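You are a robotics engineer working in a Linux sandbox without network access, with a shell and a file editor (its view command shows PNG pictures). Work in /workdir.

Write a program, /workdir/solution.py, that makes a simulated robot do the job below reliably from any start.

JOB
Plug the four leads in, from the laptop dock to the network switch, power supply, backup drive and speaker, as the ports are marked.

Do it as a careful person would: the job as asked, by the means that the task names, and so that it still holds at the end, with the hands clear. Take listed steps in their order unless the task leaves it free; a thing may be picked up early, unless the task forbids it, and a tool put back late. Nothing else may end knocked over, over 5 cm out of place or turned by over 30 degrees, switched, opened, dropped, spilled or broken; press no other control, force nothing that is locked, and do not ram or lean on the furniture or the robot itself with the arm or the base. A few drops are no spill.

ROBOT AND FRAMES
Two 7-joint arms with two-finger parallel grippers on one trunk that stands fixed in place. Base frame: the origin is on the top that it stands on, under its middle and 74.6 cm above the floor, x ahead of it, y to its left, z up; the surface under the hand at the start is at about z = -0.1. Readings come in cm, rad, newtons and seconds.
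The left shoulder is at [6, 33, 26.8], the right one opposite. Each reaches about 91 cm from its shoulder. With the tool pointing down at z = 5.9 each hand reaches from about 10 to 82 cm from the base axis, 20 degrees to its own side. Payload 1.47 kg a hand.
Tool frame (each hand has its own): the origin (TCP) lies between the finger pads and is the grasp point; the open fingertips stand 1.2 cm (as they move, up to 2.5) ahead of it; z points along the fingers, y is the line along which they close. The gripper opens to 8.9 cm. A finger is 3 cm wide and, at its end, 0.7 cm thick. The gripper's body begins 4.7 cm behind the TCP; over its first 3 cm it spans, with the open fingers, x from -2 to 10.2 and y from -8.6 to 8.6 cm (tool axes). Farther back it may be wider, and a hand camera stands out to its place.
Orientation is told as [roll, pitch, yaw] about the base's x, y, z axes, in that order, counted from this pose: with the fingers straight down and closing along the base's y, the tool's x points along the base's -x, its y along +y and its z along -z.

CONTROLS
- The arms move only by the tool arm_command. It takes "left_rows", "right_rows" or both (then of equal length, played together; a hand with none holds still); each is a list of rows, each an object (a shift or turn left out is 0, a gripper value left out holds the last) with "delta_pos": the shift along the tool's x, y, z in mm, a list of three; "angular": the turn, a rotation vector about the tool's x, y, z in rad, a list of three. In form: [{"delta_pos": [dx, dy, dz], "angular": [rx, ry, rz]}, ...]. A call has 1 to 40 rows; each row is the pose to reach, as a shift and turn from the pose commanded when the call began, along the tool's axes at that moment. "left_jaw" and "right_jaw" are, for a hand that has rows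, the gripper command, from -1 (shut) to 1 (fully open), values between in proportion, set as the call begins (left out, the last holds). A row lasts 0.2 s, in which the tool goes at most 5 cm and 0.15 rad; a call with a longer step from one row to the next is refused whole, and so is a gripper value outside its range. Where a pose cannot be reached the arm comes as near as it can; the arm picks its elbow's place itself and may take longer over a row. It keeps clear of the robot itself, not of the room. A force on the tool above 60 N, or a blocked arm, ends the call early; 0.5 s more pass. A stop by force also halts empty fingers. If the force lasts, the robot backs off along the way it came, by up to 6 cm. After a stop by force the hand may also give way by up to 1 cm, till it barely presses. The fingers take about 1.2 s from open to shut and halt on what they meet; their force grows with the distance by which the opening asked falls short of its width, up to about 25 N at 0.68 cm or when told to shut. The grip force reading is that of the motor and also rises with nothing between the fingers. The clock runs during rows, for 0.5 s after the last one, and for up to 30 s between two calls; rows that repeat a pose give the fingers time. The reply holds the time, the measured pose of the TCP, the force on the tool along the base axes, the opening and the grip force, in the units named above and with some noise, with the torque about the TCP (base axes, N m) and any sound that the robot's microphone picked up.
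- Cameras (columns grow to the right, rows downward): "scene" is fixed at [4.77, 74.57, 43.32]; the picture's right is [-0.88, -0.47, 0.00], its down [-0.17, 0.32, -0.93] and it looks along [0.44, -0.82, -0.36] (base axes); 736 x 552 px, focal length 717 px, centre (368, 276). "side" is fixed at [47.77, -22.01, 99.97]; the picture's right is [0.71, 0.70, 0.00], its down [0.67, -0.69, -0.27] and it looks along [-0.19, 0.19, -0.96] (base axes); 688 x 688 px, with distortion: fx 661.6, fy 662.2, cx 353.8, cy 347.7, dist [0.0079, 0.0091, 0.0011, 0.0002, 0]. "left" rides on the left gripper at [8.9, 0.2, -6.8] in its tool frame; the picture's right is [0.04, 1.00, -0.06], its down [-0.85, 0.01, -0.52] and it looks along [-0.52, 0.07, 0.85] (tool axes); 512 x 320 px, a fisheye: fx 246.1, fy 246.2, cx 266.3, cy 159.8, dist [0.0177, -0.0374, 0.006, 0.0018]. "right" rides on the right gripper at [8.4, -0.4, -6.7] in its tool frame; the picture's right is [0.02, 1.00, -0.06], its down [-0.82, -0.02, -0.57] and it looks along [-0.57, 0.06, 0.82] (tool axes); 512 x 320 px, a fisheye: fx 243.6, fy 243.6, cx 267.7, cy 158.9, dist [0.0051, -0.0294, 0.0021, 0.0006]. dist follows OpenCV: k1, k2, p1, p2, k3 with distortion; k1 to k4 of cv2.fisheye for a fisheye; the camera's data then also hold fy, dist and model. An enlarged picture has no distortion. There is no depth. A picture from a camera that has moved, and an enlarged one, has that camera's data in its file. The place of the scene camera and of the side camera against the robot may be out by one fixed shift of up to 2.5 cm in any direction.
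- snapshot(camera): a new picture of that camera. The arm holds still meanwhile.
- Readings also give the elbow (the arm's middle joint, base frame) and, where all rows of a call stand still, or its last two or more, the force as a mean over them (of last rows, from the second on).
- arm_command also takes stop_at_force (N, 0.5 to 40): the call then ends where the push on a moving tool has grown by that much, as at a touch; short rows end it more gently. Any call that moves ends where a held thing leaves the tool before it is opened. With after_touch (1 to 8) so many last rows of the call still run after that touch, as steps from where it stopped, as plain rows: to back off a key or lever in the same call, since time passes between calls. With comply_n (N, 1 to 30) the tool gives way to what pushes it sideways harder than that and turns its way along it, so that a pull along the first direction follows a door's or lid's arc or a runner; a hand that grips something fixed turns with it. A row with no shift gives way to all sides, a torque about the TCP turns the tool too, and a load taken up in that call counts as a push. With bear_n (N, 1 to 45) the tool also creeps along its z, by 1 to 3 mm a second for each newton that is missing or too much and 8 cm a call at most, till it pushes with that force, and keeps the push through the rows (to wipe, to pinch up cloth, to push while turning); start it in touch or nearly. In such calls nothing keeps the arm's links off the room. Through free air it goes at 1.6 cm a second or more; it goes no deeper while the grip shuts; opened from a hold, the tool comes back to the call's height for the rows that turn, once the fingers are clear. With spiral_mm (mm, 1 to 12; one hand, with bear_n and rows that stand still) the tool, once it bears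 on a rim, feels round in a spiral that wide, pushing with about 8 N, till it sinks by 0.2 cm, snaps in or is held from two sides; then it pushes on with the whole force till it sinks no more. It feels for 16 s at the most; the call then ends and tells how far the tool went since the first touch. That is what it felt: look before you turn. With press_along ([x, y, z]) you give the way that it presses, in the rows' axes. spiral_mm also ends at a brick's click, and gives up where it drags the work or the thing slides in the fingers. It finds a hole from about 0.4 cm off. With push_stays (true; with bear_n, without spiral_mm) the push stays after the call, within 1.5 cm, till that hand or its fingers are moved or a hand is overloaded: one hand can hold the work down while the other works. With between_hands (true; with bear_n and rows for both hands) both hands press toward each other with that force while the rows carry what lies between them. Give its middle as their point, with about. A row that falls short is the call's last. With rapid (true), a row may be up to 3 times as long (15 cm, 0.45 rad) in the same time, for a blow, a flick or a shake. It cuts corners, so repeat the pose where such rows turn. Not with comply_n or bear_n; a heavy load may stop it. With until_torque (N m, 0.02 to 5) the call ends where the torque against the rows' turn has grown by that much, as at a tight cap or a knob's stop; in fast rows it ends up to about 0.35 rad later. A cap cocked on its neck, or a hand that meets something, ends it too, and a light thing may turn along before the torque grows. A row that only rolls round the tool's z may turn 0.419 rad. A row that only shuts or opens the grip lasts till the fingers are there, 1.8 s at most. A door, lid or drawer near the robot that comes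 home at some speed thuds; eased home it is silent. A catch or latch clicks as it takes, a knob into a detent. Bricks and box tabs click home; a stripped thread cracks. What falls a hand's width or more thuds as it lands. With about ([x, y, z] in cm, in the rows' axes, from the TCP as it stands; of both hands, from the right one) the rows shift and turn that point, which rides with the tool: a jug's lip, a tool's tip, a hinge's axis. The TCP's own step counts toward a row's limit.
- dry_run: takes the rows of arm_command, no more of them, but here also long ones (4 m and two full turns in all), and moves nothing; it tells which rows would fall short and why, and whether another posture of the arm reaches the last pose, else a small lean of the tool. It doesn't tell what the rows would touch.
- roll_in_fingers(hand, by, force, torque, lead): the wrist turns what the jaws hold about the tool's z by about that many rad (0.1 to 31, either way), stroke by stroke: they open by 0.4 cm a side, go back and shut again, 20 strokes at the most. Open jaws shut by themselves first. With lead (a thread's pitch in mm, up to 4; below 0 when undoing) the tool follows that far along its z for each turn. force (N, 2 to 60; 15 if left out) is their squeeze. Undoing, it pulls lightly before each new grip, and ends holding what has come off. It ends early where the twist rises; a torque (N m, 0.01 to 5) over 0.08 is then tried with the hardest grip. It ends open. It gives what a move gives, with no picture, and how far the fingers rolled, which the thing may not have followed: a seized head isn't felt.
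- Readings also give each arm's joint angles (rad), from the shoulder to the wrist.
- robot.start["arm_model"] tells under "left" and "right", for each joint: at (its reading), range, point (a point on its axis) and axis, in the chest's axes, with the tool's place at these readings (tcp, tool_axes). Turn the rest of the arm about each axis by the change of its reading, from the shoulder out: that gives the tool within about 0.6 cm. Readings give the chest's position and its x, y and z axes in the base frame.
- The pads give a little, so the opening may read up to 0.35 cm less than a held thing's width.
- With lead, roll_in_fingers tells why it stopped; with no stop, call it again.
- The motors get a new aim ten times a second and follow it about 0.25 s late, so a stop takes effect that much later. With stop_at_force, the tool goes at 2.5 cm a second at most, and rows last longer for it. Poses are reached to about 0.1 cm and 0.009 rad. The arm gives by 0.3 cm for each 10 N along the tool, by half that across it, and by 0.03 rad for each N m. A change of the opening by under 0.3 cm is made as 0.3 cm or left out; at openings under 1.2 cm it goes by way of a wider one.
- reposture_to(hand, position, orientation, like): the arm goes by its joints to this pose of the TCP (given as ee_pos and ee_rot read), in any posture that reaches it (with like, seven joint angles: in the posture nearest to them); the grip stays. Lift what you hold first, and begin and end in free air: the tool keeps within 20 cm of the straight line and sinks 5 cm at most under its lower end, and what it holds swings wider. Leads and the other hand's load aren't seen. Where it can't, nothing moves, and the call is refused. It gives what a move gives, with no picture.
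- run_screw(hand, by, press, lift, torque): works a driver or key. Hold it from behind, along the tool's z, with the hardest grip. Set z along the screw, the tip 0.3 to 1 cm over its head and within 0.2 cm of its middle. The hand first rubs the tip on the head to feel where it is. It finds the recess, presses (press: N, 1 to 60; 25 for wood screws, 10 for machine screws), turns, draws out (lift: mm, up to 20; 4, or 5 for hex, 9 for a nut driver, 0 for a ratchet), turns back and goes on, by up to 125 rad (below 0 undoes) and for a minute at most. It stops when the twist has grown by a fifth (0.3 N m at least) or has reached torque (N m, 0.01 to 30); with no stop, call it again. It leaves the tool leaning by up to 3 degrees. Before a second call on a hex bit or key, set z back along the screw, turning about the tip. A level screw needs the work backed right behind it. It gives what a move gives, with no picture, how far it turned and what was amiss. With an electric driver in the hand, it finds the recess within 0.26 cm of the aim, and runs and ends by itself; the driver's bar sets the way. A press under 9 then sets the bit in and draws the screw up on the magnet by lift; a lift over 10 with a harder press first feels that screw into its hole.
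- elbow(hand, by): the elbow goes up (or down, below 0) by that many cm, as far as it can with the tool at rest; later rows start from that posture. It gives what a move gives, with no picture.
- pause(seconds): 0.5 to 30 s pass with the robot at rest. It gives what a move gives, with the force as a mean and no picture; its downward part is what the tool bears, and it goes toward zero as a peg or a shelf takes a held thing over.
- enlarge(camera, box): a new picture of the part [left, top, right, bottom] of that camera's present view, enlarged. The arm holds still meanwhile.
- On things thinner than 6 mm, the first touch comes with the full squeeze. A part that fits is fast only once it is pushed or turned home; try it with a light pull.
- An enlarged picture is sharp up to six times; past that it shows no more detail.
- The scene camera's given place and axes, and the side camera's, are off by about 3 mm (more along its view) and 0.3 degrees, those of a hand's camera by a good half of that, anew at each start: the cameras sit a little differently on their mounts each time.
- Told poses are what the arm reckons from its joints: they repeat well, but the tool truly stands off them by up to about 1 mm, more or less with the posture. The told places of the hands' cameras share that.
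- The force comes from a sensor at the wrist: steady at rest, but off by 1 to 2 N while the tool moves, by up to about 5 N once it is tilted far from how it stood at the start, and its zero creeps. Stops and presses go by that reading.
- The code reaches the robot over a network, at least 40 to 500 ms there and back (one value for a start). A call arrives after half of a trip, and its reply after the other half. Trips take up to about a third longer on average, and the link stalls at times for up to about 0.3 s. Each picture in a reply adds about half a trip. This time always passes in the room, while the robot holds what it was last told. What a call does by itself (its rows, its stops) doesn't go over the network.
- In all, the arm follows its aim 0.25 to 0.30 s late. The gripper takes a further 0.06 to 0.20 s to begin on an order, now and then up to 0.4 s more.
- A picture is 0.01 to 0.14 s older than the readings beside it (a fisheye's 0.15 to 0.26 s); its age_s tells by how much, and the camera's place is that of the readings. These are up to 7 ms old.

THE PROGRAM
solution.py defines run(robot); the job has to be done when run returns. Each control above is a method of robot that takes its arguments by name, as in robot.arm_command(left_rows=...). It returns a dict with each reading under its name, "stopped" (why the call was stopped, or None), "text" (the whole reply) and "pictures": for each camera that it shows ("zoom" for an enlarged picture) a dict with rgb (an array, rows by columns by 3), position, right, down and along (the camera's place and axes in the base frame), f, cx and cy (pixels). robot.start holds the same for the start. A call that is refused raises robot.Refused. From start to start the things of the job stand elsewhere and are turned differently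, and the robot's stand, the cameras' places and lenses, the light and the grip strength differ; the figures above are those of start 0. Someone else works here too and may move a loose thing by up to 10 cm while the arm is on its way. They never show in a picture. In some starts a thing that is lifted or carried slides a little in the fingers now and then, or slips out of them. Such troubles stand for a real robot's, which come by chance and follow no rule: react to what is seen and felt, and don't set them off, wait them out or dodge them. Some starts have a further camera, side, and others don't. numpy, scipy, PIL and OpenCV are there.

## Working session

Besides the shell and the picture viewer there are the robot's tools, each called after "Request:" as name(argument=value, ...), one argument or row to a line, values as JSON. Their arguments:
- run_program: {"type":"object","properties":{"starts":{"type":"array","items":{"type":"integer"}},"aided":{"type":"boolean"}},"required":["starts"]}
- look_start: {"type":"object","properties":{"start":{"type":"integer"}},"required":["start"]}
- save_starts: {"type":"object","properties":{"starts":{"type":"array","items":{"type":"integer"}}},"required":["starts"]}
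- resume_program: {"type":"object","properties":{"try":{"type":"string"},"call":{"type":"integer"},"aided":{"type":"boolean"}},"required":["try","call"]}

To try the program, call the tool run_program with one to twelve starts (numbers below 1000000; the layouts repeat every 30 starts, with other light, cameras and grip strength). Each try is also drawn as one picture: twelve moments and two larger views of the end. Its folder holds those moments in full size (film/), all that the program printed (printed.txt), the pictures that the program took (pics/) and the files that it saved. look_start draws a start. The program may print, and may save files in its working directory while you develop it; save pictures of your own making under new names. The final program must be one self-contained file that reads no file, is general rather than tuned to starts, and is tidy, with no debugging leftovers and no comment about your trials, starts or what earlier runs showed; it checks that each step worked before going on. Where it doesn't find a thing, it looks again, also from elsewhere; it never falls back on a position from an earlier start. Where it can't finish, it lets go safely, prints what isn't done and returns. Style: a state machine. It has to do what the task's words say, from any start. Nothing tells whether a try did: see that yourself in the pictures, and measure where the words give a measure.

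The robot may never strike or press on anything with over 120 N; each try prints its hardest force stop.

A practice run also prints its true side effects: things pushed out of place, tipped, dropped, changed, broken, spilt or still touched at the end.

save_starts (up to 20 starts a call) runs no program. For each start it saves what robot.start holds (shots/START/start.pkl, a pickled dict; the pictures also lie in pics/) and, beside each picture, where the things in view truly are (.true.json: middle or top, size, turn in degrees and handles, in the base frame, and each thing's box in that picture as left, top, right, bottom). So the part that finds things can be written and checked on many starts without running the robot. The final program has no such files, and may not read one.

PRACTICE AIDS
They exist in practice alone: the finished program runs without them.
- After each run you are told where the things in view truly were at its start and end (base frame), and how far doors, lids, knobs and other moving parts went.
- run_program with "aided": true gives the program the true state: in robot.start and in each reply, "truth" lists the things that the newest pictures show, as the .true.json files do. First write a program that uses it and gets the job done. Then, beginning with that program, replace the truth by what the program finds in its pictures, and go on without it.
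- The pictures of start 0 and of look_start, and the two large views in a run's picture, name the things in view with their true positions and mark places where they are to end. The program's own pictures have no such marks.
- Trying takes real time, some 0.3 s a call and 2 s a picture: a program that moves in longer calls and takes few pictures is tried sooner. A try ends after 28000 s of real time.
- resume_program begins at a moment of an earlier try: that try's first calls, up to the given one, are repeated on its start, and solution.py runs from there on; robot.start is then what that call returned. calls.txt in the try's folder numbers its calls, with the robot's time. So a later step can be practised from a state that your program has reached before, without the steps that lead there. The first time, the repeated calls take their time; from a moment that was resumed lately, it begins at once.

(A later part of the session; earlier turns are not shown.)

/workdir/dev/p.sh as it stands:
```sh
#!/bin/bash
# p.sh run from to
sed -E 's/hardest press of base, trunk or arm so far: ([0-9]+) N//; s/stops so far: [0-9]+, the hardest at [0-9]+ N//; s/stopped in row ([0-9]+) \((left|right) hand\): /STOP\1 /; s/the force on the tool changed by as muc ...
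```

```bash
cd /workdir && cat parts/p4_hand.py parts/p5_desk.py
```

```text
# ------------------------------------------------------------------ the hands

# Straight edges of a fully open finger, in the tool frame.
FINGER_EDGES = np.array([
    [(1.1, 4.45, 1.09), (-1.0, 4.45, 1.09)],        # the pad's end
    [(-1.43, 4.45, 0.6), (-1.43, 4.45, -1.1)],        # the pad's front
    [(1.55, 5.21, 0.85), (1.55, 5.21, -0.45)],        # the back of the plate behind it
    [(1.45, 4.85, 1.17), (1.45, 5.15, 1.17)],         # that plate's end
])


def camera_error(views, pose):
    """How far a hand's camera sits off its told place, from its views of the two fingers."""
    offsets = np.arange(-0.66, 0.67, 0.02)
    errors = np.stack(np.meshgrid(offsets, offsets, offsets), -1).reshape(-1, 3)
    across = np.arange(-1.0, 1.0, 0.01)
    score = -0.5 * (errors ** 2).sum(1)
    for view, side in zip(views, (-1, 1)):
        for first, last in from_tool(pose, FINGER_EDGES * [1, side, 1]):
            normal = unit(np.cross(first - view.eye, last - view.eye))
            strip = view.sample(np.sqrt(view.rgb), np.linspace(first, last, 40) + across[:, None, None] * normal)
            step = np.linalg.norm(np.gradient(blur(strip, 1.6), axis=0), axis=2)
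            score += np.interp(errors @ -(normal @ tool_axes(pose)), across, (step / (step + 0.3)).mean(1))
    return errors[score.argmax()]


class Setback(Exception):
    """A step did not work out."""


# Poses with their joint angles.  Each arm draws back, and then folds its wrist over so that the last
# joint is in mid-range while the hand faces ahead.  Both elbows stand to the left, away from the wall.
DRAWN_BACK = {"left": (make_pose([29, 34, 32], 1.0), [-2.6, 0.87, 2.7, 2.46, -0.3, 1.55, -2.1]),
              "right": (make_pose([28, -24, 32], -1.0), [0.02, -0.87, 0.23, 2.45, 0.17, 1.56, -1.98])}
FOLDED = {"left": (make_pose([26, 38, 28], 0.0), [-2.39, 0.57, 2.52, 2.31, 2.81, -1.33, 0.3]),
          "right": (make_pose([25, -23, 28], 0.0), [-0.92, -0.77, 0.78, 2.32, -2.63, -1.44, -0.37])}
ARM_GIVE = 0.015        # for each newton
SHOULDERS = {"left": np.array([6.0, 33.0, 26.8]), "right": np.array([6.0, -33.0, 26.8])}


def cramp(pose):
    """By how much the wrist comes nearer to a shoulder than is comfortable."""
    wrist = from_tool(pose, [0, 0, -24.7])
    return max(0.0, *(23 - level_distance(wrist, shoulder) for shoulder in SHOULDERS.values()))


def stretch(hand, pose):
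    """By how much the wrist is farther out than it can hold the tool upright."""
    wrist = from_tool(pose, [0, 0, -24.7]) - SHOULDERS[hand.name]
    return np.hypot(max(level_distance(wrist, UP) - 33, 0), wrist[2] - 5) - 26


class Hand:
    """One arm with its gripper and camera."""

    def __init__(self, robot, name):
        self.robot, self.name = robot, name
        self.heard = ""
        self.note(robot.start)
        self.lens = View(robot.start["pictures"][name])
        self.eye = to_tool(self.pose, self.lens.eye)
        self.eye_axes = self.lens.axes @ tool_axes(self.pose)
        self.eye_error = np.zeros(3)

    def note(self, reply):
        self.pose = np.array([*reply[self.name + "_ee_pos"], *reply[self.name + "_ee_rot"]], float)
        self.elbow, self.joints = reply[self.name + "_elbow"], reply[self.name + "_joint angles"]
        self.opening, self.force = reply[self.name + "_opening"], np.array(reply[self.name + "_wrist_force"])
        self.heard += "".join(line for line in reply["text"].splitlines() if line.startswith("heard"))
        return reply

    def rows(self, poses):
        return {self.name + "_rows": [
            {"delta_pos": (10 * to_tool(self.pose, pose[:3])).tolist(),
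             "angular": Rotation.from_matrix(tool_axes(self.pose).T @ tool_axes(pose)).as_rotvec().tolist()}
            for pose in poses]}

    def command(self, poses, opening=None, **options):
        if opening is not None:
            options[self.name + "_jaw"] = 2 * opening / FULL_OPENING - 1
        return self.note(self.robot.arm_command(**self.rows(poses), **options))

    def reaches(self, *poses):
        """Whether it can come down to each of these poses in turn."""
        way = [pose for low in poses for pose in (shifted(low, 6 * UP), low)]
        return "fall short" not in self.robot.dry_run(**self.rows(way))["text"]

    def move(self, *poses, step=4.0, opening=None, guard=None):
        """Go through the poses; False if a push of guard newtons or the arm's reach ends it early."""
        path = [self.pose]
        for pose in poses:
            change = pose - path[-1]
            count = np.ceil(max(np.linalg.norm(change[:3]) / step, np.linalg.norm(change[3:]) / 0.12))
            path += [*np.linspace(path[-1], pose, int(count) + 1)[1:], pose]
        options = {"stop_at_force": guard} if guard else {}
        for first in range(1, len(path), 40):
            part = path[first:first + 40]
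            reply = self.command(part, opening, **options)
            if reply["stopped"] or np.linalg.norm((part[-1] - self.pose) * [1, 1, 1, 10, 10, 10]) > 0.9:
                return False
        self.mind_elbow()
        return True

    def bear(self, force, point, rows, **options):
        self.note(self.robot.arm_command(
            **{self.name + "_rows": rows}, bear_n=round(np.linalg.norm(force), 1), about=point.tolist(),
            press_along=(unit(force) @ tool_axes(self.pose)).tolist(), **options))

    def feel(self, force, point, **options):
        """Push with this force at a point of the tool, and let that point find its own way."""
        self.bear(force, point, [{"delta_pos": [0, 0, 0]}] * 7, **options)

    def press(self, force, point, rock=0.0):
        """Push firmly at a point of the tool, taking out the sideways strain of the last push.

        To rock, the wrist leans back about that point by this angle, then a little ahead, and returns.
        """
        sideways = self.force - unit(force) * (self.force @ unit(force))
        relief = (10 * ARM_GIVE * sideways @ tool_axes(self.pose)).tolist()
        leans = np.interp(range(1, 15), [0, 5, 11, 13], [0, rock, -0.03, 0]).tolist() if rock else [0] * 7
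        self.bear(force, point, [{"delta_pos": relief, "angular": [0, -lean, 0]} for lean in leans], comply_n=30)

    def mind_elbow(self):
        """Keep the wrist folded, for once it straightens out the elbow swings over to the wall."""
        shoulder = SHOULDERS[self.name]
        to_left = np.cross(unit(self.pose[:3] - shoulder), self.elbow - shoulder)[2]
        if self.joints[5] > -0.5 and to_left > 1.5:
            self.note(self.robot.elbow(hand=self.name, by=-3))

    def shift(self, by, **options):
        return self.move(shifted(self.pose, by), **options)

    def set_opening(self, opening):
        self.command([self.pose] * 3, opening)

    def take_posture(self, postures):
        pose, joints = postures[self.name]
        self.note(self.robot.reposture_to(hand=self.name, position=pose[:3].tolist(),
                                          orientation=pose[3:].tolist(), like=joints))

    def look(self, point, radius):
        """An enlarged view of what lies within the radius of the point."""
        local = self.eye_axes @ (to_tool(self.pose, point) - self.eye)
        middle = self.lens.centre + self.lens.focal * np.arccos(unit(local)[2]) * unit(local[:2] + 1e-9)
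        half = min(round(self.lens.focal * np.arctan(radius / np.linalg.norm(local))), 125)
        col, row = np.clip(middle, half, np.array(self.lens.grey.shape[::-1]) - half).astype(int).tolist()
        reply = self.robot.enlarge(camera=self.name, box=[col - half, row - half, col + half, row + half])
        return View(reply["pictures"]["zoom"], tool_axes(self.pose) @ self.eye_error)

    def calibrate(self):
        self.set_opening(FULL_OPENING)
        views = [self.look(from_tool(self.pose, [0.3, 4.6 * side, 0.8]), 2.3) for side in (-1, 1)]
        self.eye_error = self.eye_error + camera_error(views, self.pose)

    def solids(self):
        """The corners of the gripper's parts that stand in its camera's view."""
        return [from_tool(self.pose, box_points(np.array(low) - 0.1, np.array(high) + 0.1, 1e3))
                for low, high in hand_boxes(self.opening) if high[2] > -4.0]
# ------------------------------------------------------------------- the desk

@dataclass(frozen=True)
class Grip:
    """A way for the fingers to stand astride a plug's body or boot."""
    gap: float              # from its front to theirs
    lean: float
    depth: float = 0.0      # by which they reach below it
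    rock: float = 0.15      # the angle by which the plug may be rocked in its port
    is_firm: bool = True

    def pose(self, plug, roll=0.0):
        from_heel = [self.gap + 2 * FINGER_HALF * np.cos(self.lean), 0, plug.lead.body[2] / 2 + self.depth]
        front = [FINGER_HALF, 0, FINGER_END] + to_tool(make_pose(np.zeros(3), 0, self.lean), from_heel)
        return pose_putting(front, plug.front, plug.yaw, self.lean, roll)

    def width(self, lead):
        return lead.body[1] if self.gap < lead.body[0] else BOOT_WIDTH


# For a plug on the desk, and for one that sits in its port.  The later ones suit taller devices.
GRIPS = Grip(0.5, 0.0), Grip(1.3, 0.0), Grip(2.95, 0.07, is_firm=False)
SECOND_GRIPS = Grip(3.0, 0.13, 0.6, rock=0.06), Grip(2.8, 0.25, 1.0, rock=0.05)


def plug_points(plug):
    half = np.array(plug.lead.body) / 2
    return plug.middle + box_points(-half, half + [plug.lead.tip, 0, 0], 1.0) @ level_axes(plug.yaw)


def plug_at(port, gap=0.0):
    """A plug on a port's axis, its body this far from the device."""
    return Plug(port.lead, port.mouth - ahead(port.yaw) * (gap + port.lead.body[0] / 2), port.yaw, 1.0)


def plug_ending(lead, end, earlier):
    """A supposed plug at the end of a cord that comes from an earlier point."""
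    x, y, _ = end - earlier
    yaw = np.arctan2(y, x)
    return Plug(lead, end + ahead(yaw) * (lead.body[0] / 2 + BOOT) + UP * lead.body[2] / 2, yaw, 0.0)


class Desk:
    """The row of devices with its ports, and the room that it leaves for the hands."""

    def __init__(self, pairs):
        """Pairs: the two ports of each lead.  The dock's are those that stand closest together."""
        on_dock = min(product(*pairs), key=lambda ports: np.std([port.mouth[1] for port in ports]))
        self.ports = [port for pair in pairs for port in sorted(pair, key=lambda p: p not in on_dock)]
        for port in self.ports:
            port.device = DOCK if port in on_dock else port.lead.device
        x, y, z = np.array([port.mouth for port in self.ports]).T
        self.yaw = -np.arctan(np.polyfit(y, x, 1)[0])
        for port in self.ports:
            port.yaw = self.yaw
        self.origin = np.mean([port.mouth for port in on_dock], 0)
        self.touches = []
        self.set_height(np.median(z) - PORT_HEIGHT)
        sideways = [self.local(port.mouth)[1] for port in self.ports]
        self.span = min(sideways), max(sideways)

    def under(self, point):
        return np.append(point[:2], self.height)

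    def local(self, points):
        """Behind the devices' faces, to the left of the dock's middle and over the desk."""
        return (points - self.origin) @ level_axes(self.yaw).T

    def before(self, point, distance):
        return self.under(point) - ahead(self.yaw) * distance

    def ends(self, lead):
        return [port for port in self.ports if port.lead is lead]

    def is_desk(self, points):
        behind, sideways, _ = np.moveaxis(self.local(points), -1, 0)
        return (behind < 19) & (points[..., 0] > 0) & (sideways > self.span[0] - 24) & (sideways < self.span[1] + 16)

    def devices(self):
        return [Block(self.origin, self.yaw, DOCK_SIZE)] + [
            Block(self.under(port.mouth), self.yaw, port.lead.device_size) for port in self.ports if port.device != DOCK]

    def blocks(self, but=None):
        """What stands on the desk: devices, the robot and the plugs in their ports (but this one)."""
        blocks = self.devices() + [Block(self.under([-10, 0]), 0.0, (18, 16, 10))]
        blocks += [Block(self.under(shoulder - [8.3, 0, 0]), 0.0, (16.6, 16.6, 1.2)) for shoulder in SHOULDERS.values()]
        for port in self.ports:
            if port.plugged and port is not but:
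                length, width, height = port.lead.body
                blocks.append(Block(plug_at(port).tail - UP * height / 2, self.yaw, (length + BOOT, width, height)))
        return blocks

    def clearance(self, pose, points, but=None):
        """Between these points of the tool and whatever stands in the way of them from above."""
        points = from_tool(pose, points)
        behind, sideways, _ = self.local(points).T
        gaps = [19 - behind.max(), sideways.min() - self.span[0] + 24]
        for block in self.blocks(but):
            if level_distance(block.foot, pose) < 36:
                gaps.append(block.distance(np.maximum(points, [-np.inf, -np.inf, block.foot[2] + 0.3])).min())
        return min(gaps)

    def route(self, start, goal, points, lowest=7.0):
        """Up, across and down to the goal, no higher than these points of the tool need."""
        margin = min(1.2, *(self.clearance(end, points) - 0.1 for end in (start, goal)))
        for height in self.height + np.arange(lowest, 23.0):
            first, second = (shifted(end, UP * max(height - end[2], 0)) for end in (start, goal))
            count = 2 + int(level_distance(start, goal) / 1.5 + np.linalg.norm(goal[3:] - start[3:]) / 0.2)
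            if all(self.clearance(pose, points) > margin for pose in np.linspace(first, second, count)):
                return first, second, goal
        raise Setback("no clear way")

    def grip_for(self, port, grips, room):
        """The first of these grips that leaves so much room between the hand and the port's device."""
        return max(grips, key=lambda grip: min(self.clearance(grip.pose(plug_at(port)), hand_points(1.5), port), room))

    def room_over(self, pose, least):
        """The lowest pose over this one in which the hand has room to open."""
        poses = [shifted(pose, UP * rise) for rise in range(least, 24)]
        return next((pose for pose in poses if self.clearance(pose, opening_hand()) > 0.6), poses[-1])

    def seated_pose(self, port, grip):
        """The hand with a plug home in the port; a round plug is rolled as far as the arm needs."""
        rolls = np.linspace(0, 0.7, 8) if port.lead.is_round else [0.0]
        return min((grip.pose(plug_at(port), roll) for roll in rolls), key=cramp)

    def felt(self, height):
        """Go by the height at which the fingers have touched the desk."""
        self.touches.append(height)
        self.set_height(np.percentile(self.touches, 30))

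    def set_height(self, height):
        self.height = self.origin[2] = height
        for port in self.ports:
            port.mouth[2] = height + PORT_HEIGHT

    def viewpoint(self, hand, point, yaw, slant, distance, lean):
        """A pose whose camera looks down at the point, slanting ahead, from as near as there is room."""
        sight = ahead(yaw) * np.sin(slant) - UP * np.cos(slant)
        for further in range(20):
            pose = pose_putting(hand.eye, point - sight * (distance + further), yaw, lean)
            if self.clearance(pose, hand_points(FULL_OPENING)) > 1.2:
                return pose
        raise Setback("no room to look")

    def chart(self, hand, point, radius, port=None):
        """Map the desk round a point, or the level of the plug in a port."""
        hiding = hand.solids() + [block.corners(0.05) for block in self.blocks(but=port)]
        level = port.mouth[2] - 0.55 if port else self.height
        return DeskMap(hand.look(point, radius), level, hiding, self.is_desk, 0.1 if radius > 9 else 0.04)
```

```bash
cd /workdir && cat parts/p1_geometry.py parts/p2_ports.py
```

```text
"""Plug the four leads in between the laptop dock and the devices beside it.

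The hand cameras read the labels over the ports and find the plugs.  Each plug
is pinched by its body, felt into its port, pushed home and tried with a light
pull.  Lengths are in cm, angles in rad and forces in N, in the base frame.
"""
from dataclasses import dataclass
from enum import Enum, auto
from functools import lru_cache
from itertools import permutations, product

import cv2
import numpy as np
from scipy import ndimage
from scipy.optimize import least_squares, minimize
from scipy.spatial.transform import Rotation

# ------------------------------------------------------------------ geometry

UP = np.array([0.0, 0.0, 1.0])
FINGERS_DOWN = np.diag([-1.0, 1.0, -1.0])
CORNERS = np.array([(x, y, z) for x in (-1, 1) for y in (-1, 1) for z in (-1, 1)], float)


def ahead(yaw):
    return np.array([np.cos(yaw), np.sin(yaw), 0.0])


def leftward(yaw):
    return ahead(yaw + np.pi / 2)


def level_axes(yaw):
    """Rows: ahead, left and up of something that faces this way."""
    return np.array([ahead(yaw), leftward(yaw), UP])


def wrap(angle):
    return (angle + np.pi) % (2 * np.pi) - np.pi


def unit(vector):
    return vector / np.linalg.norm(vector)


def level_distance(a, b):
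    return np.linalg.norm(np.asarray(a)[..., :2] - np.asarray(b)[..., :2], axis=-1)


def make_pose(position, yaw, lean=0.0, roll=0.0):
    """The position and orientation of a tool that faces yaw, its wrist leant back and rolled to the left."""
    return np.append(position, Rotation.from_euler("yxz", [-lean, -roll, yaw]).as_euler("xyz"))


def shifted(pose, shift):
    return pose + np.append(shift, [0, 0, 0])


def tool_axes(pose):
    """Columns: the tool's x, y and z."""
    return Rotation.from_euler("xyz", pose[3:]).as_matrix() @ FINGERS_DOWN


def from_tool(pose, points):
    return pose[:3] + np.asarray(points) @ tool_axes(pose).T


def to_tool(pose, points):
    return (points - pose[:3]) @ tool_axes(pose)


def pose_putting(tool_point, place, *angles):
    """The pose that brings this point of the tool to that place."""
    return make_pose(place - from_tool(make_pose(np.zeros(3), *angles), tool_point), *angles)


def blur(image, sigma):
    return cv2.GaussianBlur(image, (0, 0), sigma) if sigma > 0.3 else image


def box_points(low, high, spacing):
    """A lattice of points on the faces of a box."""
    ticks = [np.linspace(a, b, int(np.ceil((b - a) / spacing)) + 1) for a, b in zip(low, high)]
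    points = np.stack(np.meshgrid(*ticks), -1).reshape(-1, 3)
    return points[((points == low) | (points == high)).any(1)]


class View:
    """An enlarged, undistorted picture with its camera."""

    def __init__(self, picture, correction=0.0):
        self.rgb = np.asarray(picture["rgb"], np.float32)
        self.grey = self.rgb.mean(2)
        self.eye = np.asarray(picture["position"], float) + correction
        self.axes = np.array([picture[k] for k in ("right", "down", "along")], float)
        self.focal = picture["f"]
        self.centre = np.array([picture["cx"], picture["cy"]])

    def project(self, points):
        local = (points - self.eye) @ self.axes.T
        return local[..., :2] / np.maximum(local[..., 2:], 0.1) * self.focal + self.centre

    def shows(self, points, margin=0):
        pixels = self.project(points)
        return ((pixels >= margin) & (pixels < np.array(self.grey.shape[::-1]) - 1 - margin)).all(-1)

    def at_height(self, pixels, z):
        flat = (np.asarray(pixels, float) - self.centre) / self.focal
        rays = flat @ self.axes[:2] + self.axes[2]
        return self.eye + rays * (z - self.eye[2]) / np.minimum(rays[..., 2:], -0.2)

    def smoothed(self, image, point, cell):
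        """The image, blurred for sampling on a grid of this cell size near the point."""
        return blur(image, 0.4 * cell * self.focal / np.linalg.norm(point - self.eye))

    def sample(self, image, points):
        pixels = self.project(points).astype(np.float32)
        return cv2.remap(image, pixels, None, cv2.INTER_LINEAR, borderMode=cv2.BORDER_REPLICATE)


# ---------------------------------------------------------------- the things

@dataclass(frozen=True)
class Lead:
    """A kind of lead, with its plugs, its ports and the device at its far end."""
    name: str
    device: str
    device_size: tuple      # depth, width, height
    label: str
    letter_height: float
    hole: tuple             # width, height
    body: tuple             # the plug's length, width, height
    tip: float              # length of the part that enters the port
    is_round: bool
    hue: tuple              # weights of log red, green, blue that set it off from the desk

    @property
    def is_black(self):
        return max(self.hue) < 0


LEADS = (
    Lead("network", "network switch", (6.6, 9.4, 5.5), "NET", 0.778, (1.29, 0.92),
         (2.8, 1.5, 1.3), 1.3, False, (0.7, 0.3, -1.0)),
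    Lead("power", "power supply", (11.0, 7.8, 5.5), "POWER", 0.599, (0.67, 0.67),
         (3.0, 1.2, 1.2), 0.9, True, (-0.34, -0.33, -0.33)),
    Lead("drive", "backup drive", (12.5, 6.2, 10.0), "DRIVE", 0.748, (1.32, 0.57),
         (3.0, 1.7, 1.0), 0.9, False, (-0.8, -0.2, 1.0)),
    Lead("sound", "speaker", (8.5, 8.8, 15.1), "SOUND", 0.630, (0.47, 0.47),
         (2.8, 1.2, 1.2), 1.4, True, (-0.6, 1.0, -0.4)),
)
DOCK = "laptop dock"
DOCK_SIZE = (7.5, 19.4, 6.1)
PORT_HEIGHT = 3.0           # over the desk
LABEL_RISE = 1.72           # from a port's middle to its label's
RIM = 0.06
BOOT, BOOT_WIDTH = 0.9, 0.6   # the sleeve between a plug and its cord
CORD_RADIUS = 0.2


@dataclass
class Block:
    """An upright box, given by the middle of its lower front edge."""
    foot: np.ndarray
    yaw: float
    size: tuple

    @property
    def top(self):
        return self.foot + ahead(self.yaw) * self.size[0] / 2 + UP * self.size[2]

    def is_under(self, points):
        return self.distance(points - UP) < 0

    def corners(self, margin=0.0):
        depth, width, height = self.size
        low, high = np.array([0, -width / 2, 0]), np.array([depth, width / 2, height])
        return self.foot + box_points(low - margin, high + margin, 1e3) @ level_axes(self.yaw)

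    def distance(self, points):
        """From its faces; below zero inside."""
        half = np.array(self.size) / 2
        beyond = abs((points - self.foot) @ level_axes(self.yaw).T - half * [1, 0, 1]) - half
        return np.linalg.norm(np.maximum(beyond, 0), axis=-1) + np.minimum(beyond.max(-1), 0)


FULL_OPENING = 8.9
FINGER_HALF = 1.55          # half a finger's width
FINGER_THICK = 0.75
FINGER_END = 2.48           # ahead of the TCP, when nearly shut


def hand_boxes(opening):
    """The gripper as boxes (low, high) in its tool frame."""
    inner = opening / 2
    back = 1.3 * (opening / FULL_OPENING) ** 2
    one_side = [
        ((-FINGER_HALF, inner, -1.6 - back), (FINGER_HALF, inner + FINGER_THICK, FINGER_END - back)),
        ((-0.9, inner, -1.6 - back), (0.9, inner + 1.25, 1.9 - back)),
        ((-1.4, inner, -2.6 - back), (1.4, inner + 1.8, -1.2 - back)),
        ((-1.4, 0.5, -4.7), (1.4, inner + 3.2, -2.6 - back)),
        ((-0.8, 4.0, -7.7), (0.8, min(inner + 5.4, 8.6), -4.0)),
    ]
    other_side = [((a[0], -b[1], a[2]), (b[0], -a[1], b[2])) for a, b in one_side]
    return one_side + other_side + [
        ((-2.25, -5.1, -7.7), (2.3, 5.1, -4.7)),         # body
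        ((-3.2, -5.1, -12.0), (3.2, 5.1, -7.7)),
        ((-4.2, -5.3, -24.0), (4.2, 5.3, -12.0)),
        ((-5.35, -2.6, -12.2), (-3.0, 2.6, -7.7)),      # housing on its front
        ((7.6, -2.2, -10.2), (11.6, 2.2, -5.9)),        # camera
    ]


@lru_cache(maxsize=None)
def hand_points(opening):
    return np.vstack([box_points(np.array(low), np.array(high), 0.8 if high[2] > -4.5 else 1.6)
                      for low, high in hand_boxes(opening)])


def opening_hand():
    return np.vstack([hand_points(opening) for opening in (2.0, FULL_OPENING)])
# ------------------------------------------------------------ reading ports

def arc(x, y, rx, ry, first, last):
    angles = np.radians(np.linspace(first, last, 14))
    return list(zip(x + rx * np.cos(angles), y + ry * np.sin(angles)))


# Bold sans-serif capitals as an advance and strokes, in letter heights.
STEM = [(0.2, 0), (0.2, 1)]
BOWL = [(0.2, 0.92)] + arc(0.56, 0.68, 0.26, 0.24, 90, -90) + [(0.2, 0.44)]
LETTERS = {
    "D": (1.05, [STEM, [(0.2, 0.92)] + arc(0.48, 0.5, 0.4, 0.42, 90, -90) + [(0.2, 0.08)]]),
    "E": (0.97, [STEM] + [[(0.2, y), (0.8, y)] for y in (0.08, 0.5, 0.92)]),
    "I": (0.40, [STEM]),
    "N": (1.05, [[(0.19, 0), (0.19, 1), (0.86, 0), (0.86, 1)]]),
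    "O": (1.13, [arc(0.565, 0.5, 0.4, 0.43, 0, 360)]),
    "P": (0.97, [STEM, BOWL]),
    "R": (1.05, [STEM, [(1.06 * x, y) for x, y in BOWL], [(0.62, 0.44), (0.9, 0)]]),
    "S": (0.97, [arc(0.48, 0.72, 0.31, 0.21, 20, 270) + arc(0.48, 0.29, 0.34, 0.22, 90, -165)]),
    "T": (0.89, [[(0.44, 0), (0.44, 1)], [(0.09, 0.92), (0.8, 0.92)]]),
    "U": (1.05, [[(0.19, 1)] + arc(0.52, 0.39, 0.33, 0.32, 180, 360) + [(0.85, 1)]]),
    "V": (0.97, [[(0.12, 1), (0.485, 0), (0.85, 1)]]),
    "W": (1.37, [[(0.1, 1), (0.37, 0), (0.685, 1), (1.0, 0), (1.27, 1)]]),
}
FACE_WIDE, FACE_TOP, FACE_BOTTOM = 1.9, 2.35, -0.8


@lru_cache(maxsize=None)
def port_pattern(lead, cell):
    """A grid (right, up) over a port's face, and its label, rim and hole drawn on it."""
    right = np.arange(-FACE_WIDE, FACE_WIDE + cell / 2, cell)
    up = np.arange(FACE_TOP, FACE_BOTTOM, -cell)
    fine = 0.01
    x, y = np.meshgrid(np.arange(-FACE_WIDE, FACE_WIDE + cell, fine), np.arange(FACE_TOP, FACE_BOTTOM, -fine))
    text = np.zeros(x.shape, np.uint8)
    size = lead.letter_height
    pen = -sum(LETTERS[letter][0] for letter in lead.label) / 2
    for letter in lead.label:
        advance, strokes = LETTERS[letter]
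        for stroke in strokes:
            line = (np.array(stroke) + [pen, -0.5]) * [size, -size] + [FACE_WIDE, FACE_TOP - LABEL_RISE]
            cv2.polylines(text, [np.int32(np.round(line / fine))], False, 1, round(0.18 * size / fine))
        pen += advance
    text[abs(y - LABEL_RISE) > size / 2] = 0
    if lead.is_round:
        outside = np.hypot(x, y) - lead.hole[0] / 2
    else:
        outside = np.maximum(abs(x) - lead.hole[0] / 2, abs(y) - lead.hole[1] / 2)
    every = round(cell / fine)
    layers = [blur(np.float32(layer), 0.6 * every)[::every, ::every][:len(up), :len(right)]
              for layer in (text, (outside > 0) & (outside < RIM), outside <= 0)]
    return right, up, layers


def face_grid(middle, yaw, right, up):
    return middle - right[None, :, None] * leftward(yaw) + up[:, None, None] * UP


@dataclass(eq=False)
class Port:
    lead: Lead
    mouth: np.ndarray
    yaw: float              # the way in
    match: float
    device: str = ""
    plugged: bool = False
    tries: int = 0
    push: float = np.inf    # at which its plug snapped in


def fit_port(views, port, cell):
    """Move a port until its label and rim agree best with the views."""
    right, up, layers = port_pattern(port.lead, cell)

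    def detail(image):
        return (blur(image, 0.8) - blur(image, 0.22 / cell)).ravel()

    basis = np.array([detail(layer) for layer in layers]).T
    inverse = np.linalg.pinv(basis)
    images = [view.smoothed(np.sqrt(view.grey), port.mouth, cell) for view in views]
    is_label = np.repeat(up > LABEL_RISE / 2, len(right))

    def patches(pose):
        grid = face_grid(pose[:3], pose[3], right, up)
        found = [detail(view.sample(image, grid)) for view, image in zip(views, images)]
        return [patch / (np.linalg.norm(patch) + 1e-6) for patch in found]

    def misfit(pose):
        return np.concatenate([patch - basis @ (inverse @ patch) for patch in patches(pose)])

    def slopes(pose):
        steps = np.eye(4) * cell / 3
        return np.array([misfit(pose + s) - misfit(pose - s) for s in steps]).T * 1.5 / cell

    pose = least_squares(misfit, [*port.mouth, port.yaw], slopes, ftol=1e-4, max_nfev=25).x
    matches = []
    for patch in patches(pose):
        drawn = basis @ (inverse @ patch)
        matches.append(min(np.corrcoef(patch[part], drawn[part])[0, 1] for part in (is_label, ~is_label)))
    return Port(port.lead, pose[:3], pose[3], float(np.nan_to_num(np.mean(matches))))


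def find_ports(view):
    """The labelled ports that a slanting view of the devices shows."""
    cell = 0.06
    middle = view.at_height(np.array(view.grey.shape[::-1]) / 2, PORT_HEIGHT)
    image = view.smoothed(np.sqrt(view.grey), middle, cell)
    right, up = np.arange(-18, 18, cell), np.arange(2.6, -2.6, -cell)
    guesses = []
    for yaw in np.arange(-0.42, 0.43, 0.14):
        sight = (middle - view.eye) * [1, 1, 0]
        sight /= max(sight @ ahead(yaw), 0.3 * np.linalg.norm(sight))
        for distance in 11 * 1.11 ** np.arange(13):
            origin = view.eye * [1, 1, 0] + sight * distance + UP * (PORT_HEIGHT + LABEL_RISE)
            grid = face_grid(origin, yaw, right, up)
            strip = view.sample(image, grid)
            for lead in LEADS:
                _, rows, layers = port_pattern(lead, cell)
                score = abs(cv2.matchTemplate(strip, layers[0][rows > 1.1], cv2.TM_CCOEFF_NORMED))
                for _ in range(2):
                    _, best, _, (col, row) = cv2.minMaxLoc(score)
                    mouth = grid[row, col] - leftward(yaw) * FACE_WIDE - UP * FACE_TOP
                    if best > 0.5 and view.shows(mouth):
                        guesses.append(Port(lead, mouth, yaw, best))
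                    score[:, max(col - 50, 0):col + 50] = 0
    ports, tried = [], []
    for guess in sorted(guesses, key=lambda p: -p.match):
        rivals = ports + [p for p in tried if p.lead is guess.lead]
        apart = 2.0 * view.focal / np.linalg.norm(guess.mouth - view.eye)
        if any(np.linalg.norm(view.project(p.mouth) - view.project(guess.mouth)) < apart for p in rivals):
            continue
        tried.append(guess)
        port = fit_port([view], guess, 0.05)
        if port.match > 0.7 and abs(port.mouth[2] - PORT_HEIGHT) < 2.0 and abs(port.yaw) < 0.7:
            ports.append(port)
        if len(tried) - len(ports) > 5:
            break
    return ports
```

```bash
cd /workdir && cat parts/p3_plugs.py dev/spy.py
```

```text
# ------------------------------------------------------------ finding plugs

LIKELY, SURE = 0.55, 0.74     # a plug's match
CORD_STEP = 0.5


@dataclass
class Plug:
    lead: Lead
    middle: np.ndarray      # of its body
    yaw: float              # the way its tip points
    match: float

    def along(self, distance):
        return self.middle + ahead(self.yaw) * distance

    @property
    def front(self):
        return self.along(self.lead.body[0] / 2)

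    @property
    def tail(self):
        return self.along(-self.lead.body[0] / 2 - BOOT)


def squash(rise):
    return rise / np.hypot(rise, 0.22)


def crisp_edges(image, faint):
    """Two layers that tell the direction of the image's sharp edges, whichever side is the brighter."""
    detail = np.atleast_3d(blur(image, 0.6) - blur(image, 1.5))
    doubled = ((np.gradient(detail, axis=0) + 1j * np.gradient(detail, axis=1)) ** 2).mean(2)
    doubled /= abs(doubled) + faint ** 2
    return np.float32(np.dstack([doubled.real, doubled.imag]))


def ring(x, radius):
    angles = np.linspace(0, 2 * np.pi, 16, endpoint=False)
    return np.stack([np.full(16, x), radius * np.cos(angles), radius * np.sin(angles)], 1)


def edge_points(outline, spacing):
    """Points round a convex outline that runs anticlockwise, with their outward normals."""
    sides = np.roll(outline, -1, 0) - outline
    lengths = np.linalg.norm(sides, axis=1) + 1e-9
    ends = np.cumsum(lengths)
    walked = np.arange(spacing / 2, ends[-1], spacing)
    side = np.searchsorted(ends, walked)
    heading = sides[side] / lengths[side, None]
    return outline[side] + heading * (walked - ends[side] + lengths[side])[:, None], heading[:, ::-1] * [1, -1]


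def plug_outline(lead, yaw, sight):
    """A plug's edge as cast along the line of sight onto its level.

    Gives points, their outward normals, and weights that average them into
    the body's two flanks, its front and the boot.
    """
    half = np.array(lead.body) / 2
    if lead.is_round:
        body = np.vstack([ring(-half[0], half[1]), ring(half[0], half[1])])
    else:
        body = CORNERS * (half - [0, 0, 0.08])
    boot = np.vstack([ring(-half[0], 0.36), ring(-half[0] - BOOT, 0.25)])
    cast = level_axes(yaw) @ np.vstack([np.eye(2), -sight[:2] / sight[2]])
    (body, body_normals), (boot, boot_normals) = (
        edge_points(cv2.convexHull(np.float32(solid @ cast))[:, 0], 0.15) for solid in (body, boot))
    points, normals = np.vstack([body, boot]), np.vstack([body_normals, boot_normals])
    on_body = np.arange(len(points)) < len(body)
    off_body = ((points[:, None] - body) * body_normals).sum(-1).max(1) > 0.08
    forward, left = level_axes(yaw)[:2, :2] @ normals.T
    parts = np.array([on_body & (left > 0.7), on_body & (left < -0.7),
                      on_body & (forward > 0.7), off_body & (abs(left) > 0.8)])
    return points, normals, (parts / np.maximum(parts.sum(1, keepdims=True), 1)).T


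class DeskMap:
    """A view laid flat just over the desk, with what has each lead's colour."""

    def __init__(self, view, desk, hiding, is_desk, cell):
        self.view, self.desk, self.cell = view, desk, cell
        self.level = desk + 0.55
        rows, cols = view.grey.shape
        corners = view.at_height([[0, 0], [cols, 0], [0, rows], [cols, rows]], self.level)[:, :2]
        self.origin = np.maximum(corners.min(0), view.eye[:2] - 45)
        end = np.minimum(corners.max(0), view.eye[:2] + 45)
        x, y = np.meshgrid(*(np.arange(a, b, cell) for a, b in zip(self.origin, end)), indexing="ij")
        grid = np.stack([x, y, np.full_like(x, self.level)], -1)

        hidden = np.zeros(view.grey.shape, np.uint8)
        for solid in hiding:
            if ((solid - view.eye) @ view.axes[2]).min() > 1:
                cv2.fillConvexPoly(hidden, cv2.convexHull(np.int32(view.project(solid))), 255)
        self.seen = view.shows(grid) & is_desk(grid) & (view.sample(hidden, grid) == 0)

        logs = np.log(view.sample(blur(view.rgb, 0.7), grid) + 12)
        logs -= self.bare_desk(logs)
        self.tint = {lead: logs @ np.float32(lead.hue) for lead in LEADS}
        colourful = np.max([self.tint[lead] for lead in LEADS if not lead.is_black], 0)
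        self.mask = {}
        for lead, tint in self.tint.items():
            if lead.is_black:
                tint -= np.maximum(colourful - 0.15, 0)
                shade = cv2.morphologyEx(np.where(self.seen, tint, 9), cv2.MORPH_OPEN, self.disc(1.0))
                found = (tint - shade > 0.25) & (tint > 0.25) & (colourful < 0.3)
            else:
                found = (tint >= colourful) & (tint > 0.28)
            self.mask[lead] = cv2.morphologyEx(np.uint8(found & self.seen), cv2.MORPH_OPEN, self.disc(0.11))
        coloured = np.max([self.mask[lead] for lead in LEADS if not lead.is_black], 0)
        self.unshaded = 1 - cv2.dilate(coloured, self.disc(0.5))        # where no other lead's shadow passes for the black one

    def disc(self, radius):
        return cv2.getStructuringElement(cv2.MORPH_ELLIPSE, (2 * round(radius / self.cell) + 1,) * 2)

    def bare_desk(self, logs):
        """The desk's own shade, as it would be without the leads."""
        every = round(0.4 / self.cell)
        unseen = ~self.seen[::every, ::every]
        nearest = ndimage.distance_transform_edt(unseen, return_distances=False, return_indices=True)
        coarse = ndimage.median_filter(logs[::every, ::every][tuple(nearest)], (15, 15, 1))
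        return cv2.resize(blur(coarse, 1.0), logs.shape[1::-1])

    def read(self, layer, points):
        where = np.moveaxis((points[..., :2] - self.origin) / self.cell, -1, 0)
        return ndimage.map_coordinates(layer, where, output=np.float32, order=1)

    def agreement(self, lead, middles, yaw, reach):
        """Up to 1 for each middle: how well a plug and the start of its cord fit there."""
        def tint(offsets):
            return self.read(self.tint[lead], middles[:, None] + offsets)

        sight = np.append(middles.mean(0), self.level) - self.view.eye
        points, normals, parts = plug_outline(lead, yaw, sight)
        rise = tint(points - normals * reach) - tint(points + normals * reach)
        if lead.is_black and reach < 0.1:       # only crispness tells its edge from a shadow's
            slope = (tint(points - normals * 2.5 * reach) - tint(points + normals * 2.5 * reach)) / 2.5
            rise = 2.5 * abs(rise - slope) + 0.3 * rise
        edges = (squash(rise) * self.read(self.seen, middles[:, None] + points - normals * reach)) @ parts

        bends = yaw + np.array([-0.3, -0.15, 0, 0.15, 0.3])
        ways = np.repeat(np.stack([np.cos(bends), np.sin(bends)], 1), 3, axis=0)
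        cord = -ahead(yaw)[:2] * (lead.body[0] / 2 + BOOT) - ways * np.tile([0.4, 0.8, 1.2], 5)[:, None]
        ridge = self.ridge(lead, middles[:, None] + cord, ways).reshape(-1, 5, 3).mean(2).max(1)
        signs = np.column_stack([edges, ridge])
        return 0.8 * signs.mean(1) + 0.2 * signs.min(1)

    def ridge(self, lead, points, ways):
        """Up to 1 where the lead's cord runs through the points along these ways."""
        aside = ways[..., ::-1] * [-0.45, 0.45]
        on, left, right = (self.read(self.tint[lead], points + aside * side) for side in (0, 1, -1))
        return squash(on - np.maximum(left, right)) * self.read(self.seen, points)

    def fit_plug(self, lead, near):
        def best_of(middle, yaws, span, reach):
            shifts = np.stack(np.meshgrid(*[np.arange(-span, span + 0.01, reach)] * 2), -1).reshape(-1, 2)
            scores = np.array([self.agreement(lead, middle + shifts, yaw, reach) for yaw in yaws])
            turned, shifted = np.unravel_index(scores.argmax(), scores.shape)
            return np.append(middle + shifts[shifted], yaws[turned]), scores.max()

        pose, match = best_of(near, np.arange(-np.pi, np.pi, np.pi / 16), 1.0, 0.2)
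        if match > 0.25:
            reach = 1.4 * self.cell
            pose, _ = best_of(pose[:2], pose[2] + np.linspace(-0.24, 0.24, 9), 0.45, reach)
            best = minimize(lambda p: -self.agreement(lead, p[None, :2], p[2], reach)[0], pose,
                            method="Nelder-Mead", options={"xatol": 0.004, "fatol": 0.002, "maxfev": 80,
                                                           "initial_simplex": pose + np.eye(4, 3) * 0.05})
            pose, match = best.x, -best.fun
        return Plug(lead, np.append(pose[:2], self.desk + lead.body[2] / 2), wrap(pose[2]), match)

    def plugs(self, lead):
        """The plugs of this lead that lie in view, the surest first."""
        solid = cv2.morphologyEx(self.mask[lead], cv2.MORPH_CLOSE, self.disc(0.3))
        bulk = blur(np.float32(solid), 0.55 / self.cell)
        found = []
        for _ in range(7):
            _, most, _, (col, row) = cv2.minMaxLoc(bulk)
            if most < 0.5:
                break
            cv2.circle(bulk, (col, row), round(1.4 / self.cell), 0, -1)
            found.append(self.fit_plug(lead, self.origin + np.array([row, col]) * self.cell))
        if lead.is_black:
            coloured = [plug for other in LEADS if not other.is_black for plug in self.plugs(other)]
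            found = [plug for plug in found if all(level_distance(plug.middle, c.middle) > 1.25 for c in coloured)]
        return distinct([plug for plug in found if plug.match > LIKELY])

    def cord(self, plug):
        """Points half a centimetre apart along the cord, from this plug as far as it can be followed."""
        bends = np.linspace(-0.3, 0.3, 7)
        start = self.view.at_height(self.view.project(plug.tail), self.level)
        paths, headings, scores = start[None, None, :2], np.array([plug.yaw + np.pi]), np.zeros(1)
        best, best_score = paths[0], 0.0
        while scores[0] > best_score - 3.5 and paths.shape[1] < 130:
            headings = (headings[:, None] + bends).ravel()
            ways = np.stack([np.cos(headings), np.sin(headings)], 1)
            paths = np.repeat(paths, len(bends), axis=0)
            ends = paths[:, -1] + CORD_STEP * ways
            ridge = self.ridge(plug.lead, ends, ways).clip(0) * (self.read(self.unshaded, ends) if plug.lead.is_black else 1)
            scores = (scores[:, None] - 3 * bends ** 2).ravel() + ridge - 0.35
            order = np.argsort(-scores)
            cells = np.round(np.column_stack([ends / 0.15, headings / 0.15]))[order]
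            kept = order[np.sort(np.unique(cells, axis=0, return_index=True)[1])[:60]]
            paths, headings, scores = np.hstack([paths, ends[:, None]])[kept], headings[kept], scores[kept]
            if scores[0] > best_score:
                best, best_score = paths[0], scores[0]
        return np.column_stack([best, np.full(len(best), self.desk)])

    def cord_across(self, lead):
        """The middle of the longest piece of cord in view, and its direction; None if there is none."""
        pieces, count = ndimage.label(self.mask[lead])
        points = max((self.origin + np.argwhere(pieces == k + 1) * self.cell for k in range(count)), key=len, default=[])
        if len(points) * self.cell ** 2 < 1.5:
            return None
        middle = points[level_distance(points, points.mean(0)).argmin()]
        near = points[level_distance(points, middle) < 2 * FINGER_HALF]
        x, y = np.linalg.svd(near - near.mean(0), full_matrices=False)[2][0]
        return np.append(near.mean(0), self.desk), np.arctan2(y * np.sign(x), abs(x))

    def standoff(self, home):
        """How far a plug's shoulders stand behind those of this one; None if there are none."""
        (length, width, _), step = home.lead.body, 0.04
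        out, aside = np.meshgrid(np.arange(-1.4, 3.0, step), np.arange(-1.7, 1.7, step), indexing="ij")
        grid = home.along(-length / 2) + np.stack([-out, aside], -1) @ level_axes(home.yaw)[:2]
        half_width = np.interp(out, [-0.02, 0.02, BOOT - 0.02, BOOT + 0.02], [width / 2, 0.37, 0.28, CORD_RADIUS])
        drawn = crisp_edges(np.clip((half_width - abs(aside)) / step + 0.5, 0, 1), 0.3)[10:-42, 10:-10]
        seen = crisp_edges(np.log(self.view.sample(self.view.rgb, grid) + 12), 0.025)
        _, match, _, (_, row) = cv2.minMaxLoc(cv2.matchTemplate(seen, drawn, cv2.TM_CCOEFF_NORMED))
        return (row - 10) * step if match > 0.19 else None

    def clutter(self, lead, middle, yaw, half_length, half_width, dark=0.03):
        """The area that other leads cover in a rectangle; what is dark may be a shadow and counts for less."""
        along, across = np.meshgrid(np.arange(-half_length, half_length, 0.1), np.arange(-half_width, half_width, 0.1))
        points = middle + along[..., None] * ahead(yaw) + across[..., None] * leftward(yaw)
        dark = dark * self.read(self.unshaded, points)
        return 0.01 * sum((self.read(self.mask[other], points) * (dark if other.is_black else 1)).sum()
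                          for other in LEADS if other is not lead)


def distinct(plugs):
    """Of plugs that overlap, only the best."""
    def spine(plug):
        return np.linspace(plug.tail, plug.front, 8)

    kept = []
    for plug in sorted(plugs, key=lambda p: -p.match):
        if all(np.sort(level_distance(spine(plug)[:, None], spine(other)).min(1))[1] > 0.95 for other in kept):
            kept.append(plug)
    return kept


# ======== development wrapper ========
import pickle as _pk, time as _t, traceback as _tb
np.set_printoptions(precision=2,suppress=True,linewidth=200)
_out=open('trace.txt','w'); _print=print; _msgs=[]
def print(*a,**k):
    _print(*a,**k,file=_out)
    if _tb.extract_stack()[-2].name in('run','report'): _msgs.append(' '.join(map(str,a)))
class Spy:
    def __init__(s,r): s.r=r; s.start=r.start; s.Refused=r.Refused; s.n=0; s.log=[]; s.state=''; s.clock=0; s.truth=None; s.seq=''
    def __getattr__(s,name):
        def f(**k):
            s.n+=1; o=getattr(s.r,name)(**k); s.clock=o.get('clock',s.clock)
            if name=='enlarge':
                q=dict(o['pictures']['zoom']); h=[h for h in s.job.hands if h.name==k['camera']][0]
                s.truth=o.get('truth'); q.update(rgb=cv2.imencode('.jpg',q['rgb'],[1,97])[1],tag=s.state,cam=h.name,pose=h.pose,open=h.opening,err=h.eye_error,truth=s.truth,n=s.n); s.log.append(q)
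            elif name=='dry_run':
                if 'short' in o['text']: print('   dry',o['text'][:170])
            else:
                h='left' if 'left_rows' in k or k.get('hand')=='left' else 'right'
                ex=[l[:150] for l in o['text'].split('\n') if not l.startswith(('left','right','chest','clock','truth','hardest','stops so'))]
                d=s.job.desk; p=np.array(o[h+'_ee_pos']); F=np.array(o[h+'_wrist_force'])
                if d and s.state in('carry','push_home'):
                    p=level_axes(d.yaw)@(p-d.seated_pose(s.job.port,s.job.grip)[:3]); F=level_axes(d.yaw)@F
                print('   ',s.n,h[0],p,np.array(o[h+'_ee_rot']),F,o[h+'_opening'],*[a[0].replace('s','g')+str(b) for a,b in k.items() if a in('bear_n','stop_at_force','by','spiral_mm')],'ROCK'*('bear_n' in k and len(k[h+'_rows'])>7),'E%.0f J%.1f,%.1f'%(o[h+'_elbow'][1],o[h+'_joint angles'][3],o[h+'_joint angles'][5]) if h=='right' else '',*ex)
            return o
        return f
def _wrap(cls,name,after):
    g=getattr(cls,name)
    def f(self,*a,**k):
        o=g(self,*a,**k); after(self,o,*a,**k); return o
    setattr(cls,name,f)
def _pl(p): return f'{p.lead.name[0]} {p.middle[:2]} {p.yaw:.2f} m{p.match:.2f}'
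def run(robot):
    S=Spy(robot); job=S.job=Job(S); t0=_t.process_time()
    for st in State:
        if st.name!='DONE':
            def mk(n,g):
                def f():
                    S.state=n; p=job.port; S.seq+={'free_plug':'F','fetch_plug':'T','follow_cord':'C','regrip':'R','pick':'.'}.get(n,'')+(p.lead.name[0] if n=='push_home' else '')
                    if n=='find_plug' and (S.clock>LIMIT or S.n>900): return State.WITHDRAW
                    print(f'== {n} call {S.n} t {S.clock:.0f} pic {len(S.log)}',*((p.lead.name,p.device) if p and n!='find_plug' else ()))
                    o=g()
                    if n=='get_ready': print('  cam',[h.eye_error for h in job.hands])
                    if n=='read_ports' and ONLY:
                        for k,q in enumerate(job.desk.ports): q.tries=0 if k in ONLY else 99
                        job.round=ROUNDS
                    if n=='read_ports': print('  desk',job.desk.height,job.desk.yaw,job.desk.origin,np.array([[*job.desk.local(p.mouth),p.match] for p in job.desk.ports]).T)
                    if n=='pick': print('  touch',np.array(job.desk.touches))
                    return o
                return f
            setattr(job,st.name.lower(),mk(st.name.lower(),getattr(job,st.name.lower())))
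    def ch(self,o,hand,point,radius,port=None):
        S.log[-1]['chart']=dict(hiding=hand.solids()+[b.corners(.05) for b in self.blocks(but=port)],desk=o.desk,cell=o.cell,origin=self.origin,yaw=self.yaw,span=self.span,seat=port and (port.lead.name,port.mouth),lead=job.plug and job.plug.lead.name)
        o.pic=len(S.log)-1
    _wrap(Desk,'chart',ch)
    _wrap(DeskMap,'plugs',lambda m,o,lead:_tb.extract_stack()[-3].name in('<listcomp>','plugs') or print('  pic',m.pic,*map(_pl,o),sep=' | '))
    _wrap(DeskMap,'standoff',lambda m,o,home:print('  seat',home.lead.name,o and round(o,2)))
    _wrap(DeskMap,'cord',lambda m,o,*a:S.log[m.pic].update(cord=o))
    _wrap(DeskMap,'clutter',lambda m,o,*a,**k:S.state=='sight_plug' and print('  clutter %.2f'%o))
    g_=find_ports
    def fp(v):
        o=g_(v)
        if S.state=='gauge_port': print('  gauge',*[(p.lead.name,job.desk.local(p.mouth),round(p.match,2)) for p in o if p.lead is job.port.lead])
        return o
    globals()['find_ports']=fp
    try: job.run()
    finally:
        print('END t %.0f cpu %.0f'%(S.clock,_t.process_time()-t0))
        if job.desk: print('WANT',*['%.1f,%.1f'%tuple(plug_at(p).along((p.lead.tip-BOOT)/2)[:2]) for p in sorted(job.desk.ports,key=lambda p:LEADS.index(p.lead))],'z%.1f'%(job.desk.height+3))
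        _print(S.seq); _print('; '.join(f'{m} x{_msgs.count(m)}' for m in dict.fromkeys(_msgs)).replace(' x1;',';')); _out.close()
        _pk.dump(S.log,open('log.pkl','wb'))
```

```bash
cd /workdir && dev/p.sh 029_103 | wc -l; dev/p.sh 029_103 | grep -n "REGRIP\|regrip\|did not" | head -30
```

```text
762
361:== regrip call 279 t 524 pic 81 sound speaker
379:push_home: the sound plug did not go home
451:== regrip call 340 t 641 pic 94 sound speaker
469:push_home: the sound plug did not go home
542:== regrip call 402 t 759 pic 107 sound speaker
561:push_home: the sound plug did not go home
634:== regrip call 465 t 880 pic 120 sound speaker
652:push_home: the sound plug did not go home
```

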